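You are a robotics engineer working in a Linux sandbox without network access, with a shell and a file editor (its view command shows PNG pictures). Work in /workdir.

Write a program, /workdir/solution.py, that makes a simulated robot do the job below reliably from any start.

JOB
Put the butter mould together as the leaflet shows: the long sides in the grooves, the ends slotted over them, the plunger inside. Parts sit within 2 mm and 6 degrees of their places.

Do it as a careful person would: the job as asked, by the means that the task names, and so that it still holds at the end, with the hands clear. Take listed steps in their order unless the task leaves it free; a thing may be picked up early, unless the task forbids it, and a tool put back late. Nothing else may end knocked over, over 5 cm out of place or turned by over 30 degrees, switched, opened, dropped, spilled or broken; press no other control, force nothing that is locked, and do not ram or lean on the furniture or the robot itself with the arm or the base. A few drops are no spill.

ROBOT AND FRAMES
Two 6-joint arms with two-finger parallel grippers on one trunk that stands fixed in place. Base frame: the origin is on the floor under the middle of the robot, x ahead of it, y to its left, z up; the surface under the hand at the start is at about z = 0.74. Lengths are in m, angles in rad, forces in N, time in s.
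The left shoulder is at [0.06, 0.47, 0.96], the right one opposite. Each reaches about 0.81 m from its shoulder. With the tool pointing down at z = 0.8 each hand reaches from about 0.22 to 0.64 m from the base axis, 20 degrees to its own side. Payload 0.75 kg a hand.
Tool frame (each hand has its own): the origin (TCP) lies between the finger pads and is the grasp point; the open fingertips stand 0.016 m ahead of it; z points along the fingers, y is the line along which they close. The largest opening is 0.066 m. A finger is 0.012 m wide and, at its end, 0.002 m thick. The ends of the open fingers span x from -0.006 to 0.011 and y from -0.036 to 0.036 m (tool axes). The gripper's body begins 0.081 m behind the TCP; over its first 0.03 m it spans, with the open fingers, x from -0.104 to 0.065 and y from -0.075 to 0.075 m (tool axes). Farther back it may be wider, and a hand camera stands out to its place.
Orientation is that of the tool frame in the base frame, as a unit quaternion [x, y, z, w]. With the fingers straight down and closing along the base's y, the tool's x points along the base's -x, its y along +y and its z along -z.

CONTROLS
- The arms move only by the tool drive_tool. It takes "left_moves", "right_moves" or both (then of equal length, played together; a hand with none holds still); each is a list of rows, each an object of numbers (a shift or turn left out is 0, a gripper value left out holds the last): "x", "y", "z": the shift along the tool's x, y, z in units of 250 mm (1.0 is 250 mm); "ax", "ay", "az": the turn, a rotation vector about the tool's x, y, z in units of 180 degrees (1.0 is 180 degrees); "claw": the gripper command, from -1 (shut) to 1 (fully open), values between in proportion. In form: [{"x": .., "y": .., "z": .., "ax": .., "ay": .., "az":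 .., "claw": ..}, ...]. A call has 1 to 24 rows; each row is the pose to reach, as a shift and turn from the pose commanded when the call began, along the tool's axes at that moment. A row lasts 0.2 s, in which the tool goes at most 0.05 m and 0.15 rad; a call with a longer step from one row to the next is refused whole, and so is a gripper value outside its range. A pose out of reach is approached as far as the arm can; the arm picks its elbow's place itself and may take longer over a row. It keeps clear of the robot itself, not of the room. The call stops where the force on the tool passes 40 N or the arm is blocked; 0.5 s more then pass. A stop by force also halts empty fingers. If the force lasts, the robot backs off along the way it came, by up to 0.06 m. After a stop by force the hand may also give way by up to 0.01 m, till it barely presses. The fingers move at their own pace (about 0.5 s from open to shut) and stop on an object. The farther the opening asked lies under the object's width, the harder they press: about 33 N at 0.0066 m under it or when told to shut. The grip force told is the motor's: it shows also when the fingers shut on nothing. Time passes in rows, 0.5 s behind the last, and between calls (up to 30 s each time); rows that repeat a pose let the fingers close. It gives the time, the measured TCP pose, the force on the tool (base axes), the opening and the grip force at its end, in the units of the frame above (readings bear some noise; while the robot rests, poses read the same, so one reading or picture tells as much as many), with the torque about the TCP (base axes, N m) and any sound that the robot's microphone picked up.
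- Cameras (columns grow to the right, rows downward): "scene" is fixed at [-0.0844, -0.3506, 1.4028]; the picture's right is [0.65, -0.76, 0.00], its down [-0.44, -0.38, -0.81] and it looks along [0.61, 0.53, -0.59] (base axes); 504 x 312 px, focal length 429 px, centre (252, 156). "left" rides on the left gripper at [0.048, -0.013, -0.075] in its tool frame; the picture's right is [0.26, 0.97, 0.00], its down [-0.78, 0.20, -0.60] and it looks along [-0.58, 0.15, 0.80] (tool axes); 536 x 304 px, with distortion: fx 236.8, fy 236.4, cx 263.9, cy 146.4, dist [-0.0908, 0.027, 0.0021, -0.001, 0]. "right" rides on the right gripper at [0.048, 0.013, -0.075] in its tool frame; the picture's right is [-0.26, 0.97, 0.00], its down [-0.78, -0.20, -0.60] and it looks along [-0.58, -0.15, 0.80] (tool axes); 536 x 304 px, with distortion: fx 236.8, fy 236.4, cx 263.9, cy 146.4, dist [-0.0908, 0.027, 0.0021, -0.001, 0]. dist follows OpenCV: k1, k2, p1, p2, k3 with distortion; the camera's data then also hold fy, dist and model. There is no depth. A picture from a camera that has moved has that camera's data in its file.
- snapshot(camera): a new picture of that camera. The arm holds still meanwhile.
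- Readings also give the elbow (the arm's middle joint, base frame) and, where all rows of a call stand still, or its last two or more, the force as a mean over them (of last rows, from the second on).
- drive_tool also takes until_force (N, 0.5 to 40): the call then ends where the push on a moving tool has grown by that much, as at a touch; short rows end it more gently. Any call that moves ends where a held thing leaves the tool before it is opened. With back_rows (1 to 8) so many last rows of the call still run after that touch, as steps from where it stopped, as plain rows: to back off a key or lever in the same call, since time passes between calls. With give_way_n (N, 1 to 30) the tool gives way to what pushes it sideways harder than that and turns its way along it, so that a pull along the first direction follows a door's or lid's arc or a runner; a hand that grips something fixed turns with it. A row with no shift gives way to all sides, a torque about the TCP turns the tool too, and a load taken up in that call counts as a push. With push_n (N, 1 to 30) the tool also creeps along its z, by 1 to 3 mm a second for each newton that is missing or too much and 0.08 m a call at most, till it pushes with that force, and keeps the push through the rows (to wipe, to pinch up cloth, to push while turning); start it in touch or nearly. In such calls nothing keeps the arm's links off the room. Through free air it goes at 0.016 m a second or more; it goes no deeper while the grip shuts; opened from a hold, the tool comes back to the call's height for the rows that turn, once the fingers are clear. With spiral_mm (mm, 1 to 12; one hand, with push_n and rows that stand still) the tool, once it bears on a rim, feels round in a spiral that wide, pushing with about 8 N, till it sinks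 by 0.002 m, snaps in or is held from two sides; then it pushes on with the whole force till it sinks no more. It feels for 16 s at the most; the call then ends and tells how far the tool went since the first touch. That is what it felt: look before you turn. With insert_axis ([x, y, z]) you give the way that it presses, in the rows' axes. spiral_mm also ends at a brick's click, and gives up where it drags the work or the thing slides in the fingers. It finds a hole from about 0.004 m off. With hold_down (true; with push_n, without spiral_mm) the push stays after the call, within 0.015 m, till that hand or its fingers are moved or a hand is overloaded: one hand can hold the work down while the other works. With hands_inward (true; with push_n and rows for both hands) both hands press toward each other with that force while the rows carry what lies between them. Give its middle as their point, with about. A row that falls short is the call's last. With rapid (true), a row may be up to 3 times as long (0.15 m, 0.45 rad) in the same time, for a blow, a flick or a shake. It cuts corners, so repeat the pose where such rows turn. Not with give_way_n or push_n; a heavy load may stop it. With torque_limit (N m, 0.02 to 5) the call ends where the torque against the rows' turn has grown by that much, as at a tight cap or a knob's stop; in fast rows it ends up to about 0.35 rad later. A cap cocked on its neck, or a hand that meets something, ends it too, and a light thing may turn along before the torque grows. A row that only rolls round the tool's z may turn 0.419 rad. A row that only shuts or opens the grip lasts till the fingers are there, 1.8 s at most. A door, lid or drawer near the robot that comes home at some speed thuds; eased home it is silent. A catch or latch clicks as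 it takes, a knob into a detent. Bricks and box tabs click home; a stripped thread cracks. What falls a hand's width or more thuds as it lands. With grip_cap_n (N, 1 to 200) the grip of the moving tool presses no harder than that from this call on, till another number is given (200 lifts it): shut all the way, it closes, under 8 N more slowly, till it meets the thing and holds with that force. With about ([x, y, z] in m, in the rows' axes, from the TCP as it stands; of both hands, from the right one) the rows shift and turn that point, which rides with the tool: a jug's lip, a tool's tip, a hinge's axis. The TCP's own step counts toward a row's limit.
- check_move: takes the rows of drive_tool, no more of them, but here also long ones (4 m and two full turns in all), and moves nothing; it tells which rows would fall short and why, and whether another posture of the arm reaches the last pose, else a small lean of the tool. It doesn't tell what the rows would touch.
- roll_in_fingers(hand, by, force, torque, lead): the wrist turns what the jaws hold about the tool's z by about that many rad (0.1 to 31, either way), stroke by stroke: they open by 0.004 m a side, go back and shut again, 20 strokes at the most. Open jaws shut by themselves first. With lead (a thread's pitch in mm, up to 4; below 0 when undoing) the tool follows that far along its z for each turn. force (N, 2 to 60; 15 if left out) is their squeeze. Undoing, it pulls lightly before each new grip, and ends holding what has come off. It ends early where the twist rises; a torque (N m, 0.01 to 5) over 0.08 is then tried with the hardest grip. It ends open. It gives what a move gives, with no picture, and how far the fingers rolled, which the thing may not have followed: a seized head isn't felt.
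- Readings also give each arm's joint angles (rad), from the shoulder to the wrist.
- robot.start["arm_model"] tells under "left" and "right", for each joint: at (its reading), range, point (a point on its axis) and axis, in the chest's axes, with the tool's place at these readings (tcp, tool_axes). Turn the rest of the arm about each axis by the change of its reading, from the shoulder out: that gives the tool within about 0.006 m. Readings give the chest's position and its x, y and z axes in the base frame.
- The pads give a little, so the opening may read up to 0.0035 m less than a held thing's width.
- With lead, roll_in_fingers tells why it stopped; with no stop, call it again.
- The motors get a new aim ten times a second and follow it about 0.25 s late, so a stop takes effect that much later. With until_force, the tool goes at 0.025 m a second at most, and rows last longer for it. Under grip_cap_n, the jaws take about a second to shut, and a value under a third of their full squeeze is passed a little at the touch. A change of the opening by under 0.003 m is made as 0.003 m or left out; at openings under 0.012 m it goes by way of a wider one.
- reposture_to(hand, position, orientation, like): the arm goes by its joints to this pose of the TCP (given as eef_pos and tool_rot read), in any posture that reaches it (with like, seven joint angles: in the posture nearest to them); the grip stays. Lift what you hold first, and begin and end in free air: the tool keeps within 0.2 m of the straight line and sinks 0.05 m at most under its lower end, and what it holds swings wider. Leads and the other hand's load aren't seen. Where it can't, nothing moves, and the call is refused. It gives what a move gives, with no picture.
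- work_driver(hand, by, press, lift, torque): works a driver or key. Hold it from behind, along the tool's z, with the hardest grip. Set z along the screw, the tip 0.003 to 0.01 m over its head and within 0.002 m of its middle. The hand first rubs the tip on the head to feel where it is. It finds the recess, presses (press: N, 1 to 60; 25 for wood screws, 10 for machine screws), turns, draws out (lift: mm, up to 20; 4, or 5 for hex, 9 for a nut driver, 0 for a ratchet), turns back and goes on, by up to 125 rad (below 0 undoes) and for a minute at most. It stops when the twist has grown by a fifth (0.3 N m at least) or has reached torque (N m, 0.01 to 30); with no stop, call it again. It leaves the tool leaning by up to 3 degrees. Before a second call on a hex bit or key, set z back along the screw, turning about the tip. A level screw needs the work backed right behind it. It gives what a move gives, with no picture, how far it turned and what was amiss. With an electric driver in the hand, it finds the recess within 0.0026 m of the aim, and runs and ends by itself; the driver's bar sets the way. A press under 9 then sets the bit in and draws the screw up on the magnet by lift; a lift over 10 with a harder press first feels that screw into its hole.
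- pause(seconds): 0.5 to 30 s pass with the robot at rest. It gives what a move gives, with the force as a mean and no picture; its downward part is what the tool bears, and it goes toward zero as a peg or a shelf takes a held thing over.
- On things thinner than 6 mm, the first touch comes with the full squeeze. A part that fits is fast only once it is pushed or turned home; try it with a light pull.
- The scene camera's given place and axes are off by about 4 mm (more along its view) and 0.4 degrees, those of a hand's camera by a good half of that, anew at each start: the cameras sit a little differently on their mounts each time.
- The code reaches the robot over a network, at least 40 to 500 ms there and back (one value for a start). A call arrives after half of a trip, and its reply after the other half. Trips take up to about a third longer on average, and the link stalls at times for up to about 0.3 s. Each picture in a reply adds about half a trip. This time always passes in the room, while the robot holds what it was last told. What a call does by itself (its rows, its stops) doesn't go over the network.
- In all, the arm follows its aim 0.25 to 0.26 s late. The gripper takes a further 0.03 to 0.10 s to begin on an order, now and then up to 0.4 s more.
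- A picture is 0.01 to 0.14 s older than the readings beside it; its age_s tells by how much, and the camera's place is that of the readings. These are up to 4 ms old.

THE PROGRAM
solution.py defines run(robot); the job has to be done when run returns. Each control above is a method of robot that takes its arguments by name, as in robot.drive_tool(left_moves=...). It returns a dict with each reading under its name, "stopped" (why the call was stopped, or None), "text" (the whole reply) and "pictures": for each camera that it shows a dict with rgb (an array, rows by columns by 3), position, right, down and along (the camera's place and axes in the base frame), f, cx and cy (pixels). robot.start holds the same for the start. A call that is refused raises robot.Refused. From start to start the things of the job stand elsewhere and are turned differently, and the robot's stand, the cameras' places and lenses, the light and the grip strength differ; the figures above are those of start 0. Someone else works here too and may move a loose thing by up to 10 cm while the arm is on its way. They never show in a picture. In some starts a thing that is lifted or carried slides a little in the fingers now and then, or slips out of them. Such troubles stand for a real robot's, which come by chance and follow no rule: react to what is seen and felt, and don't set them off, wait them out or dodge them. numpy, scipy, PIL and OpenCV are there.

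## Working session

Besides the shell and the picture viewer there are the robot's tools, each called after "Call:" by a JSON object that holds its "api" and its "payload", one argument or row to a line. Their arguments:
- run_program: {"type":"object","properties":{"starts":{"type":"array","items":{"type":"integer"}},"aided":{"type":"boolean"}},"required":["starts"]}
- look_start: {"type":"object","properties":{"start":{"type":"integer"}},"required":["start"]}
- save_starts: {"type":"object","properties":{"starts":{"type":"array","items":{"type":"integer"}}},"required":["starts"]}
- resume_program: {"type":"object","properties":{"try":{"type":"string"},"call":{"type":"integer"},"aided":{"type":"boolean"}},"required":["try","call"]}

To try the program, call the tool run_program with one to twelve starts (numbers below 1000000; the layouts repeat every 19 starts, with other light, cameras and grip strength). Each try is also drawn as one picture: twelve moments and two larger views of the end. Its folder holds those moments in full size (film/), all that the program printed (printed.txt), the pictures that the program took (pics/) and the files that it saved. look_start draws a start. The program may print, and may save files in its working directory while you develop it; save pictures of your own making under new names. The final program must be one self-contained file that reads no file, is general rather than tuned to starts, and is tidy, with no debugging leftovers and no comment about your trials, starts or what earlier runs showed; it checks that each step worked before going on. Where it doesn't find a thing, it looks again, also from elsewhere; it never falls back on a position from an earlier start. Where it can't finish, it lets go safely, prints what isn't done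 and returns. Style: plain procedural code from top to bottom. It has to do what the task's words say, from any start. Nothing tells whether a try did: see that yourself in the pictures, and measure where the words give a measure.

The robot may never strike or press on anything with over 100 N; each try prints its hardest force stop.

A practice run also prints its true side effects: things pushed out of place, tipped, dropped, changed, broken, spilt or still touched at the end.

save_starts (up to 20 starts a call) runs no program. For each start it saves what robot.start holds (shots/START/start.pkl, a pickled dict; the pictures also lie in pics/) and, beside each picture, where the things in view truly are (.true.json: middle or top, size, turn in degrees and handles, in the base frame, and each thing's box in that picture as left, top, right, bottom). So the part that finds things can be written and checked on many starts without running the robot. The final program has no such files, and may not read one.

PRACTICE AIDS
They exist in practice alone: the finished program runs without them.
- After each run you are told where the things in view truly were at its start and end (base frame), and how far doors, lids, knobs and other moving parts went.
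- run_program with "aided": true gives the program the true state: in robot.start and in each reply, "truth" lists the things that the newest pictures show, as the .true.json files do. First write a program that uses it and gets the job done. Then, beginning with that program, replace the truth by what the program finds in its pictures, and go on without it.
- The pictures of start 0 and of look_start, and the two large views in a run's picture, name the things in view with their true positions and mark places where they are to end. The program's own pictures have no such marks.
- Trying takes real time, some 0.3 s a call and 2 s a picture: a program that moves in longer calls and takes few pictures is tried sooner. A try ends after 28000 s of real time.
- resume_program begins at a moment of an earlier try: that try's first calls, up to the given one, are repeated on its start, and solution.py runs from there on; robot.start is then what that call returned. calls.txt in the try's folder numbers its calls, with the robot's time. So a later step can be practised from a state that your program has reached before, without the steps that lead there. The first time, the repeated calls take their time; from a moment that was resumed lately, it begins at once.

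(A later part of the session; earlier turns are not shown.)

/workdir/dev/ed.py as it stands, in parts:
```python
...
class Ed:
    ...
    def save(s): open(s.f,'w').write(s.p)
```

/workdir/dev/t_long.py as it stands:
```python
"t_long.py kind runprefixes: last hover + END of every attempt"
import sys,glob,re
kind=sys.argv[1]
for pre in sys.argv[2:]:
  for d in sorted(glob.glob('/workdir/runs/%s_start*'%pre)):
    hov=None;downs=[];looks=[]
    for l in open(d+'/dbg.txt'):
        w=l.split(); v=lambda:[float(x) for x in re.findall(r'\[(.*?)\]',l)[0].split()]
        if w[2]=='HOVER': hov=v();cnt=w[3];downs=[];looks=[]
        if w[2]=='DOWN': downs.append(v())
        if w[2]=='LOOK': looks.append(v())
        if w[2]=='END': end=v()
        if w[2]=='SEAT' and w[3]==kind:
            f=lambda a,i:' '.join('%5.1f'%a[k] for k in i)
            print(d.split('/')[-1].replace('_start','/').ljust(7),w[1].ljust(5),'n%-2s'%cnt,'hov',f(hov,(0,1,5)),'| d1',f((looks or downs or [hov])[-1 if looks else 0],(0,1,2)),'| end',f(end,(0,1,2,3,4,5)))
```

View /workdir/dev/z1.png

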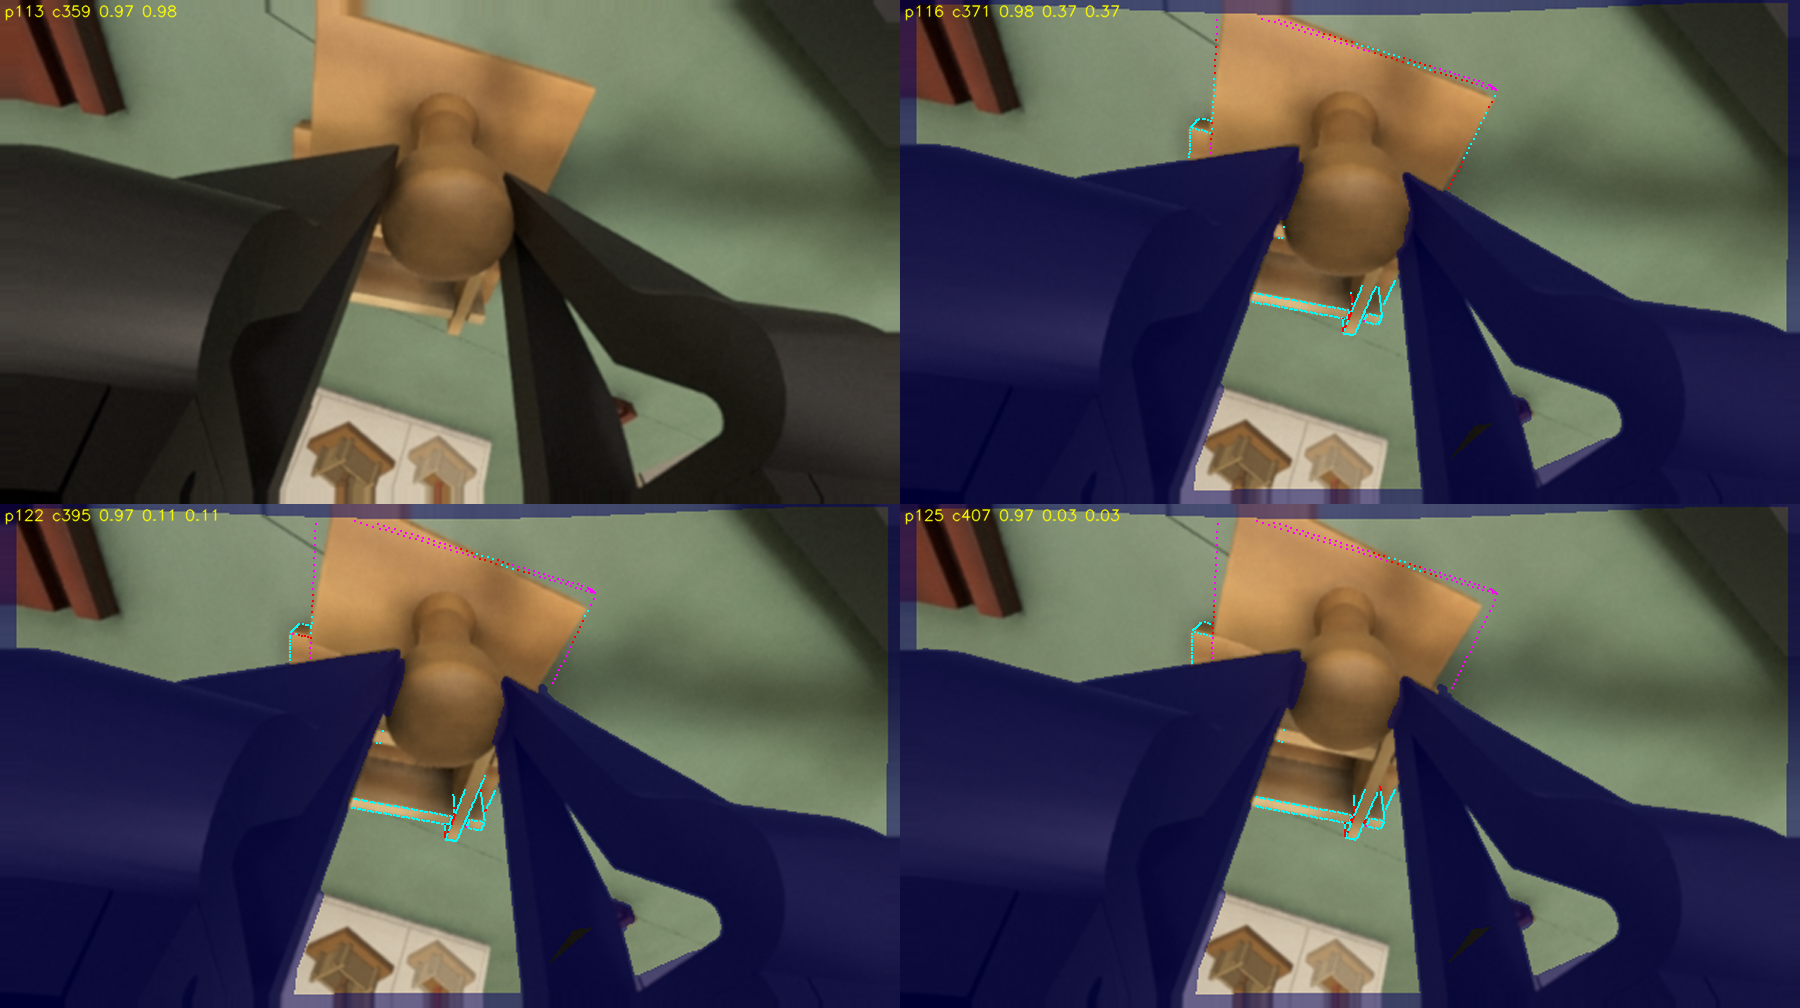

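```bash
cd /workdir && python dev/t_long.py long 028; grep -n -B14 -A22 "SEAT long 2 [23]\|SEAT long 1 [23]" runs/028_start6/dbg.txt | cut -c1-200 | head -90
```

```text
028/10  p15   n3  hov  -0.3   0.4   0.3 | d1   0.2  -0.4   7.8 | end   0.5  -0.0   6.5  -0.2   0.0   0.2
028/10  p22   n7  hov  -0.0   0.3   0.2 | d1  -0.0  -0.4   7.6 | end  -0.3   0.1   4.3   0.1   2.2  -0.0
028/10  p25   n0  hov   0.3  -0.3   0.2 | d1  -0.0  -0.8   6.1 | end  -0.2   0.5   2.7   0.4   2.2   0.1
028/10  p84   n4  hov  -0.5   0.1   0.2 | d1  -0.3  -0.8   7.2 | end  -1.2   0.3   2.9   0.2   1.3  -0.1
028/11  p15   n2  hov   0.5  -0.2  -0.1 | d1   0.4  -0.6   7.0 | end   1.1  -1.0   6.7  -0.3  -0.3   0.0
028/11  p20   n3  hov   0.7  -0.1  -0.1 | d1   0.3  -0.4   6.5 | end   1.2  -0.4   1.0   0.1  -0.5   0.1
028/11  p31   n1  hov  -0.5  -0.1  -0.2 | d1  -1.2  -0.3   6.7 | end   0.7  -0.0   1.6   0.3  -0.1  -0.3
028/12  p17   n7  hov   0.2   0.4  -0.2 | d1  -0.6   0.5   5.9 | end   1.8   0.6  -1.0   0.4  -0.1  -0.3
028/12  p30   n3  hov   0.2   0.4   0.3 | d1  -0.6   0.1   6.1 | end   0.7   0.4  -0.5   0.2  -0.1  -0.0
028/13  p23   n5  hov  -0.9  -0.0   0.0 | d1   0.5   0.7   6.8 | end  -0.6  -0.7   5.8  -0.4  -0.1   0.0
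028/13  p28   n5  hov  -0.3   0.4   0.2 | d1   0.8   1.0   7.2 | end   1.3   1.0   6.0   0.1  -0.2   0.2
028/13  p33   n3  hov  -0.1   0.3  -0.1 | d1   0.7   0.1   7.0 | end  -1.3   0.2   5.5   0.1  -0.0  -0.1
028/13  p40   n4  hov  -0.8   0.2   0.2 | d1   0.6  -0.0   6.3 | end   1.1   0.2  -0.8   0.1  -0.4   0.0
028/13  p58   n4  hov  -0.6  -0.2  -0.2 | d1   0.3   0.1   6.5 | end   0.4  -0.0  -0.4   0.2  -0.5  -0.4
028/17  p19   n8  hov  -0.6   0.7  -0.1 | d1  -0.8   0.4   6.5 | end  -1.1   0.4   3.5  -0.2   2.7  -0.1
028/17  p23   n1  hov  -0.4   0.1   0.1 | d1  -0.5  -0.2   6.8 | end  -0.8  -0.2   3.5  -0.1   2.6  -0.0
028/17  p58   n2  hov  -0.0   0.0  -0.1 | d1   0.2  -0.9   8.7 | end   0.4  -0.9   8.3  -0.3  -0.1  -0.2
028/3   p12   n3  hov  -0.5  -0.2  -0.1 | d1   0.7   0.1   4.7 | end  -0.4   0.0  -1.7   0.3  -0.2  -0.2
028/3   p29   n9  hov  -0.5  -0.3  -0.2 | d1   0.4   0.2   6.2 | end  -0.2  -0.5   0.4   0.0  -0.4  -0.2
028/4   p16   n3  hov  -0.0   0.1  -0.1 | d1  -0.7   0.4   6.9 | end  -1.8   0.5   3.8  -0.2   2.8  -0.1
028/4   p22   n4  hov  -0.3  -0.3   0.1 | d1  -0.4  -0.6   6.9 | end  -0.2  -0.5   6.7  -0.2  -0.0   0.1
028/4   p26   n4  hov   0.8   0.1  -0.1 | d1   0.6  -0.1   7.4 | end   0.3   0.6   6.5   0.0   0.1   0.1
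028/4   p30   n1  hov   0.5  -0.1  -0.0 | d1   1.6  -0.2   6.3 | end   1.1   0.5   0.1  -0.2  -0.4  -0.1
028/4   p42   n3  hov   0.2  -0.4   0.2 | d1  -0.3  -0.2   7.0 | end  -0.3   0.6   0.9   0.3   0.2   0.1
028/6   p20   n6  hov  -0.5  -0.4  -0.0 | d1  -0.0   0.2   7.0 | end   0.5   0.1   2.6  -0.6  -2.0  -0.2
028/6   p32   n3  hov  -0.5   0.4   0.1 | d1  -0.8  -1.3   7.3 | end   0.7   0.4  -0.0  -0.5   0.1   0.3
028/7   p16   n5  hov   0.0  -0.2  -0.3 | d1  -0.3  -0.5   7.0 | end   1.0  -0.3   0.2  -0.1  -0.5  -0.1
028/7   p27   n2  hov  -0.3   0.2  -0.3 | d1  -1.0   0.7   5.9 | end   0.8  -0.2  -0.1  -0.1  -0.4  -0.2
028/8   p19   n7  hov   0.1  -0.2  -0.1 | d1   0.1   0.1   6.7 | end  -0.8   0.6   6.4   0.2   0.3   0.0
028/8   p22   n0  hov   0.6   0.2  -0.1 | d1  -0.7   0.2   6.9 | end  -1.4   0.5   6.6   0.2   0.0   0.0
028/8   p26   n1  hov   0.3   0.1   0.2 | d1  -0.3   0.6   6.5 | end  -0.5   0.8   3.4   0.5   2.7  -0.1
028/8   p45   n2  hov   0.5   0.2   0.1 | d1  -0.1   0.6   5.7 | end  -0.2   0.2  -0.2  -0.2   0.2  -0.0
39-c49 p17 HOVER 2 [ 0.59 -0.72  9.51  0.06 -0.14  0.22]
40-c52 p18 sight left base ok fits 1 m1.00 s158 z0.3 moved [-0.0 0.1 -0.0 | -0.00 0.00 0.01]
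41-c52 p18 part long 2 ok e0.92 s105 moved [-0.0 -0.2 -0.1 | -0.17 -0.04 0.00] true-est [-9. -1.  1.] tilt 1
42-c52 p18 HOVER 4 [-0.67 -0.75  8.99 -0.25  0.02  0.01]
43-c55 p19 sight left base ok fits 1 m1.00 s147 z0.3 moved [0.0 -0.0 0.0 | 0.00 -0.00 0.00]
44-c55 p19 part long 2 ok e0.92 s94 moved [0.0 -0.2 -0.1 | -0.19 -0.04 0.03] true-est [-9. -1.  1.] tilt 1
45-c55 p19 HOVER 6 [-0.47 -0.41 10.37 -0.07  0.02 -0.01]
46-c56 p19 DOWN 6.4 [-0.03  0.24  6.97 -0.02  0.09 -0.11] [0. 0.]
47-c57 p19 DOWN 2.4 [ 0.07  1.2   5.49  0.23  0.08 -0.12] [0. 0.]
48-c58 p19 DOWN -1.6 [-0.84  1.27  3.44  0.18 -0.02 -0.06] [ 0.  -0.6]
49-c59 p19 DOWN -5.6 [-0.95  1.95  3.31  0.48  0.08 -0.08] [ 0.42 -1.23]
50-c61 p20 sight left base ok fits 1 m1.00 s143 z0.2 moved [0.0 -0.2 0.0 | 0.00 0.00 0.01]
51-c61 p20 part long 2 SLID(0.52/50) e0.91 s76 moved [1.7 -0.1 -0.9 | -0.61 -2.11 -0.18] true-est [-9. -1.  0.] tilt 3
52-c61 p20 END [ 0.45  0.05  2.61 -0.55 -1.99 -0.21]
53:c61 p20 SEAT long 2 2.6
54-c64 p20 CHECKPOINT inspect
55-c67 p21 sight left base ok fits 1 m0.96 s287 z1.2 moved [1.5 -0.2 0.0 | 0.01 0.00 -0.11]
56-c67 p21 part long 2 SLID(0.70/65) e0.88 s72 moved [-2.6 0.8 3.6 | -0.20 2.57 0.05] true-est [-10.  -0.   3.] tilt 3
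57-c67 p21 VIEW long 2 0.88 [-3.07  0.48  3.61 -0.19  2.57  0.15]
58-c69 p22 sight left base ok fits 1 m0.97 s310 z1.9 moved [0.7 0.9 -0.0 | -0.00 0.00 -0.20]
59-c69 p22 part long 2 ok e0.92 s72 moved [0.6 0.1 -0.0 | -0.01 0.08 0.11] true-est [-10.  -1.   3.] tilt 3
60-c69 p22 VIEW long 2 0.92 [ 0.32  0.09 -0.   -0.01  0.08  0.1 ]
61-c69 p22 INSPECT long 2 [-0.93 -0.02  1.09 -0.1   0.49  0.3 ] [-0.9 33.1 15.0 | 0.00 0.00 0.00]
62-c69 p22 CHECKPOINT fetch long 1
63-c69 p22 CHECKPOINT take long 1
64-c71 p23 sight left long rack ok fits 1 m0.97 s166 z0.9 moved [0.6 0.4 -0.0 | 0.01 -0.00 0.11]
65-c71 p23 part long 1 ok e0.98 s130 moved [-0.0 0.2 0.1 | 0.35 -0.03 0.00] true-est [-4. -2. -0.] tilt 0
66-c71 p23 GRIP long 1 left [-20.0 0.0 42.0 | 0.00 180.00 0.00] at [453.5 672.9 748.0 | 0.02 -0.00 -26.57]
67-c73 p24 sight left long rack ok fits 1 m0.94 s147 z0.6 moved [-0.1 0.1 -0.0 | 0.00 0.00 0.04]
68-c75 p25 sight left long rack ok fits 1 m0.89 s148 z1.5 moved [-0.8 -0.5 0.0 | -0.00 -0.01 -0.07]
69-c77 p26 sight left long rack ok fits 1 m0.90 s166 z0.9 moved [-0.1 -0.1 0.0 | -0.00 -0.00 -0.02]
70-c80 p27 part long 1 ok e0.92 s117 moved [-0.1 -0.2 0.2 | -0.08 -0.08 -0.16] true-est [-3. -3.  0.] tilt 0
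71-c80 p27 CHECKPOINT fit_in long 1
72-c83 p28 sight left base ok fits 2 m0.85 s131 z0.7 moved [-1.0 1.4 -0.0 | -0.00 -0.00 0.14]
73-c83 p28 part long 1 ok e0.93 s106 moved [0.0 -0.0 -0.0 | -0.07 0.01 -0.07] true-est [-7. -2.  0.] tilt 0
74-c85 p29 sight left base ok fits 5 m0.74 s144 z0.6 moved [0.3 -0.1 0.0 | 0.00 0.00 -0.00]
75-c85 p29 part long 1 SLID(0.46/58) e0.89 s88 moved [-1.6 -0.0 -2.6 | -0.21 3.43 -0.11] true-est [-7. -2. -2.] tilt 4
```

```bash
cd /workdir && cat dev/t_long.py; grep -h "GRIP long.*left" runs/028_*/dbg.txt | cut -c1-80; cat dev/t_bias3.py 2>/dev/null | head -50; ls dev
```

```text
"t_long.py kind runprefixes: last hover + END of every attempt"
import sys,glob,re
kind=sys.argv[1]
for pre in sys.argv[2:]:
  for d in sorted(glob.glob('/workdir/runs/%s_start*'%pre)):
    hov=None;downs=[];looks=[]
    for l in open(d+'/dbg.txt'):
        w=l.split(); v=lambda:[float(x) for x in re.findall(r'\[(.*?)\]',l)[0].split()]
        if w[2]=='HOVER': hov=v();cnt=w[3];downs=[];looks=[]
        if w[2]=='DOWN': downs.append(v())
        if w[2]=='LOOK': looks.append(v())
        if w[2]=='END': end=v()
        if w[2]=='SEAT' and w[3]==kind:
            f=lambda a,i:' '.join('%5.1f'%a[k] for k in i)
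            print(d.split('/')[-1].replace('_start','/').ljust(7),w[1].ljust(5),'n%-2s'%cnt,'hov',f(hov,(0,1,5)),'| d1',f((looks or downs or [hov])[-1 if looks else 0],(0,1,2)),'| end',f(end,(0,1,2,3,4,5)))
c20 p6 GRIP long 2 left [-20.0 0.0 42.0 | 0.00 180.00 0.00] at [508.7 489.4 748.
c80 p28 GRIP long 1 left [-20.0 0.0 42.0 | 0.00 180.00 0.00] at [535.4 539.2 748
c242 p75 GRIP long 1 left [-20.0 0.0 42.0 | 0.00 180.00 0.00] at [388.9 295.3 74
c20 p6 GRIP long 1 left [-20.0 0.0 42.0 | 0.00 180.00 0.00] at [532.0 539.7 748.
c65 p23 GRIP long 2 left [-20.0 0.0 42.0 | 0.00 180.00 0.00] at [542.2 486.7 748
c22 p7 GRIP long 2 left [-20.0 0.0 42.0 | 0.00 180.00 0.00] at [491.5 639.7 748.
c60 p20 GRIP long 1 left [-20.0 0.0 42.0 | 0.00 180.00 0.00] at [482.2 695.6 748
c56 p15 GRIP long 2 left [-20.0 0.0 42.0 | 0.00 180.00 0.00] at [583.4 509.9 748
c134 p43 GRIP long 1 left [-20.0 0.0 42.0 | 0.00 180.00 0.00] at [580.0 565.4 74
c152 p49 GRIP long 1 left [-20.0 0.0 42.0 | 0.00 180.00 0.00] at [459.2 648.0 74
c24 p8 GRIP long 1 left [-20.0 0.0 42.0 | 0.00 180.00 0.00] at [467.5 575.4 748.
c73 p26 GRIP long 2 left [-20.0 0.0 42.0 | 0.00 180.00 0.00] at [504.3 532.9 748
c9 p3 GRIP long 1 left [-20.0 0.0 42.0 | 0.00 180.00 0.00] at [498.0 614.6 748.0
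c42 p15 GRIP long 2 left [-20.0 0.0 42.0 | 0.00 180.00 0.00] at [516.7 560.4 748
c20 p6 GRIP long 2 left [-20.0 0.0 42.0 | 0.00 180.00 0.00] at [552.9 515.3 748.
c92 p33 GRIP long 1 left [-20.0 0.0 42.0 | 0.00 180.00 0.00] at [562.2 570.0 748
c9 p3 GRIP long 2 left [-20.0 0.0 42.0 | 0.00 180.00 0.00] at [427.2 623.7 748.0
c31 p9 GRIP long 2 left [20.0 0.0 42.0 | 180.00 0.00 0.00] at [423.0 625.5 748.4
c71 p23 GRIP long 1 left [-20.0 0.0 42.0 | 0.00 180.00 0.00] at [453.5 672.9 748
c20 p6 GRIP long 1 left [-20.0 0.0 42.0 | 0.00 180.00 0.00] at [585.9 498.7 748.
c56 p19 GRIP long 2 left [-20.0 0.0 42.0 | 0.00 180.00 0.00] at [618.8 456.9 748
c22 p7 GRIP long 2 left [-20.0 0.0 42.0 | 0.00 180.00 0.00] at [520.7 642.4 748.
c80 p29 GRIP long 1 left [-20.0 0.0 42.0 | 0.00 180.00 0.00] at [538.2 695.7 748
c106 p37 GRIP long 1 left [-20.0 0.0 42.0 | 0.00 180.00 0.00] at [534.1 696.1 74
import sys,pickle,re,glob
exec(open('/workdir/dev/t_track.py').read().split("if __name__")[0])
N={"long":"long mould side","end":"short mould end","plunger":"butter mould plunger"};H={"long":.03,"end":.0263,"plunger":.043}
data=[];ft={}
for d in sorted(glob.glob('runs/02[02]_start*')):
  last=-9;lastk=None;gid=0;cnt=0
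  for e,f,k in held(d):
    if e['n']-last>3 or k!=lastk: gid=e['n'];cnt=0
    last=e['n'];lastk=k
    b=[g for g in e['fits'] if abs(g['shape']['boxes'][0,1,0]-.095)<1e-4]
    T=e.get('truth') or []
    for t in T:
        if 'mould' in t['name'] and t['tilt']==0 and t['foot_top_z'][0]<.764: ft[(t['name'],)+tuple(t['foot_top_z'])+(t['centre'][2],)]=ft.get((t['name'],)+tuple(t['foot_top_z'])+(t['centre'][2],),0)+1
    tb=[t for t in T if t['name']=='butter mould base'];tp=[t for t in T if t['name']==N[k]]
    if not b or not tb or not tp or cnt>5 or f['fit']['match']<.75: continue
    b=b[0];c=carry(inv(b['fit']['pose'])@f['guess'],np.array([0,0,H[k]]))
    if c[2]>{'long':.06,'end':.11,'plunger':.125}[k] : continue
    B=shift(*tb[0]['centre'])@turn('z',tb[0]['yaw']*DEG)@shift(z=-.011)
    if (camera_pose(e['picture'])@b['fit']['pose'])[:3,0]@B[:3,0]<0: B=B@HALF_TURN
    tc=min((carry(inv(B),np.array(t['centre'])) for t in tp),key=lambda t:norm(t-c))
    v=make_view(e['picture']);hide_fingers(v,*e['fingers']);cnt+=1
    data.append(dict(id=(d[5:],gid,k),v=v,b=b,part=f['guess'],f=f,tc=tc,tool=e['fingers'][0],n=e['n']))
pickle.dump(data,open('/tmp/bias.pkl','wb'));print(len(data))
for k,n in sorted(ft.items()): 
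    if n>3: print(k,n)
an1.pkl
an1.py
an2.py
an3.py
build.sh
cal0.py
cal1.py
col.py
dbg.py
drops.py
e1.py
e2.py
e3.py
e4.py
e5.py
e6.py
e7.py
e8.py
ed.py
fing.pkl
fing.py
fing2.py
g.pkl
geo.py
knob.py
ov.py
ov0.png
ov1.png
ov2.png
ov3.png
p2x.py
probe_lib.py
r.py
rec.sh
sheet.py
src_019
src_020
src_022
sum.py
t1.py
t_bias.py
t_bias2.py
t_bias3.py
t_bias4.py
t_bias5.py
t_bundle.py
t_fit.py
t_hold.py
t_long.py
t_mount.py
t_ncc.py
t_plan.py
t_q.py
t_scene.py
t_slide.py
t_track.py
t_zoom.py
v0.py
z.py
z1.png
z2.png
```

```bash
cd /workdir && python dev/ov.py runs/028_start17 2 1.5 17 19 && cp dev/z1.png dev/z2.png && python dev/ov.py runs/028_start12 2 1.5 16 17 && python -c "
from PIL import Image; import numpy as np
Image.fromarray(np.vstack([np.array(Image.open('dev/z2.png')),np.array(Image.open('dev/z1.png'))])).save('dev/z1.png')"; cat dev/geo.py | head -60
```

```text
"per-edge residuals in mm: geo.py kind rundir..."
import sys,pickle
exec(open('/workdir/src/p1.py').read()+open('/workdir/src/p2.py').read())
np.set_printoptions(linewidth=200,suppress=True,precision=2)
def feats(kind,P,T):
    x,y,z=P.T*1e3;sx,sy=np.sign(x),np.sign(y);o=np.zeros(len(P));ax,ay=abs(x),abs(y)
    X=lambda m,s:np.c_[m*s,o,o];Y=lambda m,s:np.c_[o,m*s,o];Z=lambda m:np.c_[o,o,m*1.]
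    if kind=='base':
        g=(ax<90)&(ay<60)
        return dict(ghalf=X(g&(abs(T[:,1])>.9),sx),gy=Y(g,sy),gw=Y(g,sy*np.sign(ay-33.5)),grow=X(~g,sx)+Y(~g,sy),bottom=Z(z<1))
    if kind=='plunger': return dict(hx=X(ax>49,sx),hy=Y(ay>27,sy),bottom=Z(z<1))
    b=(ax<45.1)&(z<20.1)&((abs(ay-28)>5.1)|(abs(T[:,1])>.9))&((abs(ax-45)<.1)|(ay>49.9));w=~b
    nx=55 if kind=='long' else 33.5;n=w&(abs(ax-nx)<7.5)&(abs(T[:,0])<.9);top=z.max()
    d=dict(bx=X(b,sx),by=Y(b,sy),btop=Z(b&(z>19)),ry=Y(w,sy),th=Y(w,sy*np.sign(ay-28)),nx=X(n,sx),nw=X(n&(abs(abs(ax-nx)-5.55)<.05),sx*np.sign(ax-nx)),top=Z(w&(z>top-.1)))
    fl=top-26.8 if kind=='long' else 8+25.8
    d['floor']=Z(w&(abs(z-(top-26.8 if kind=='long' else 8+26.8))<.05)&(abs(T[:,2])<.1))
    return d
kind=sys.argv[1];A=[];B=[];N=0
for r in sys.argv[2:]:
  for e in pickle.load(open(r+'/log.pkl','rb')):
    if 'fingers' not in e: continue
    for f in e['fits'][-1:]:
        sh=f['shape'];ext=sh['points'].max(0);k={(95,22):'base',(75,68):'long',(56,61):'end',(50,10):'plunger'}.get((round(ext[0]*1e3+.01),round(ext[2]*1e3)))
        if k!=kind or f['fit']['match']<.85: continue
        v=make_view(e['picture']);hide_fingers(v,*e['fingers']);P=f['fit']['pose'];ch,change,w=visible_edges(v,sh,P,f['others'])
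        L=sh['points'][ch].astype(float);T=sh['tangents'][ch];pts=carry(P,L);px=project(v,pts);n,_=edge_normals(v,pts,T@P[:3,:3].T)
        off,clear=match_edges(v,px,n,change,2.5)
        pull=np.c_[n,-(n*pts[:,:2]).sum(1)/pts[:,2]]*v['focal']/pts[:,2:]@P[:3,:3]
        F=feats(kind,L,T);J=np.c_[pull,np.cross(L,pull)];G=np.array([(pull*d).sum(1)*1e-3 for d in F.values()]).T
        W=np.sqrt(w*clear/(1+(off/.8)**2))[:,None];J=J*W;Q=np.eye(len(J))-J@np.linalg.pinv(J)
        A.append(Q@(G*W));B.append(Q@(off*W[:,0]));N+=1
A=np.vstack(A);B=np.hstack(B);H=A.T@A+np.eye(A.shape[1])*.3;s=np.linalg.solve(H,A.T@B)
print(kind,N,{k:'%.2f+-%.2f'%(a,b) for k,a,b in zip(F,s,.4*np.sqrt(np.diag(inv(H))))},'rms',B.std(),(B-A@s).std())
```

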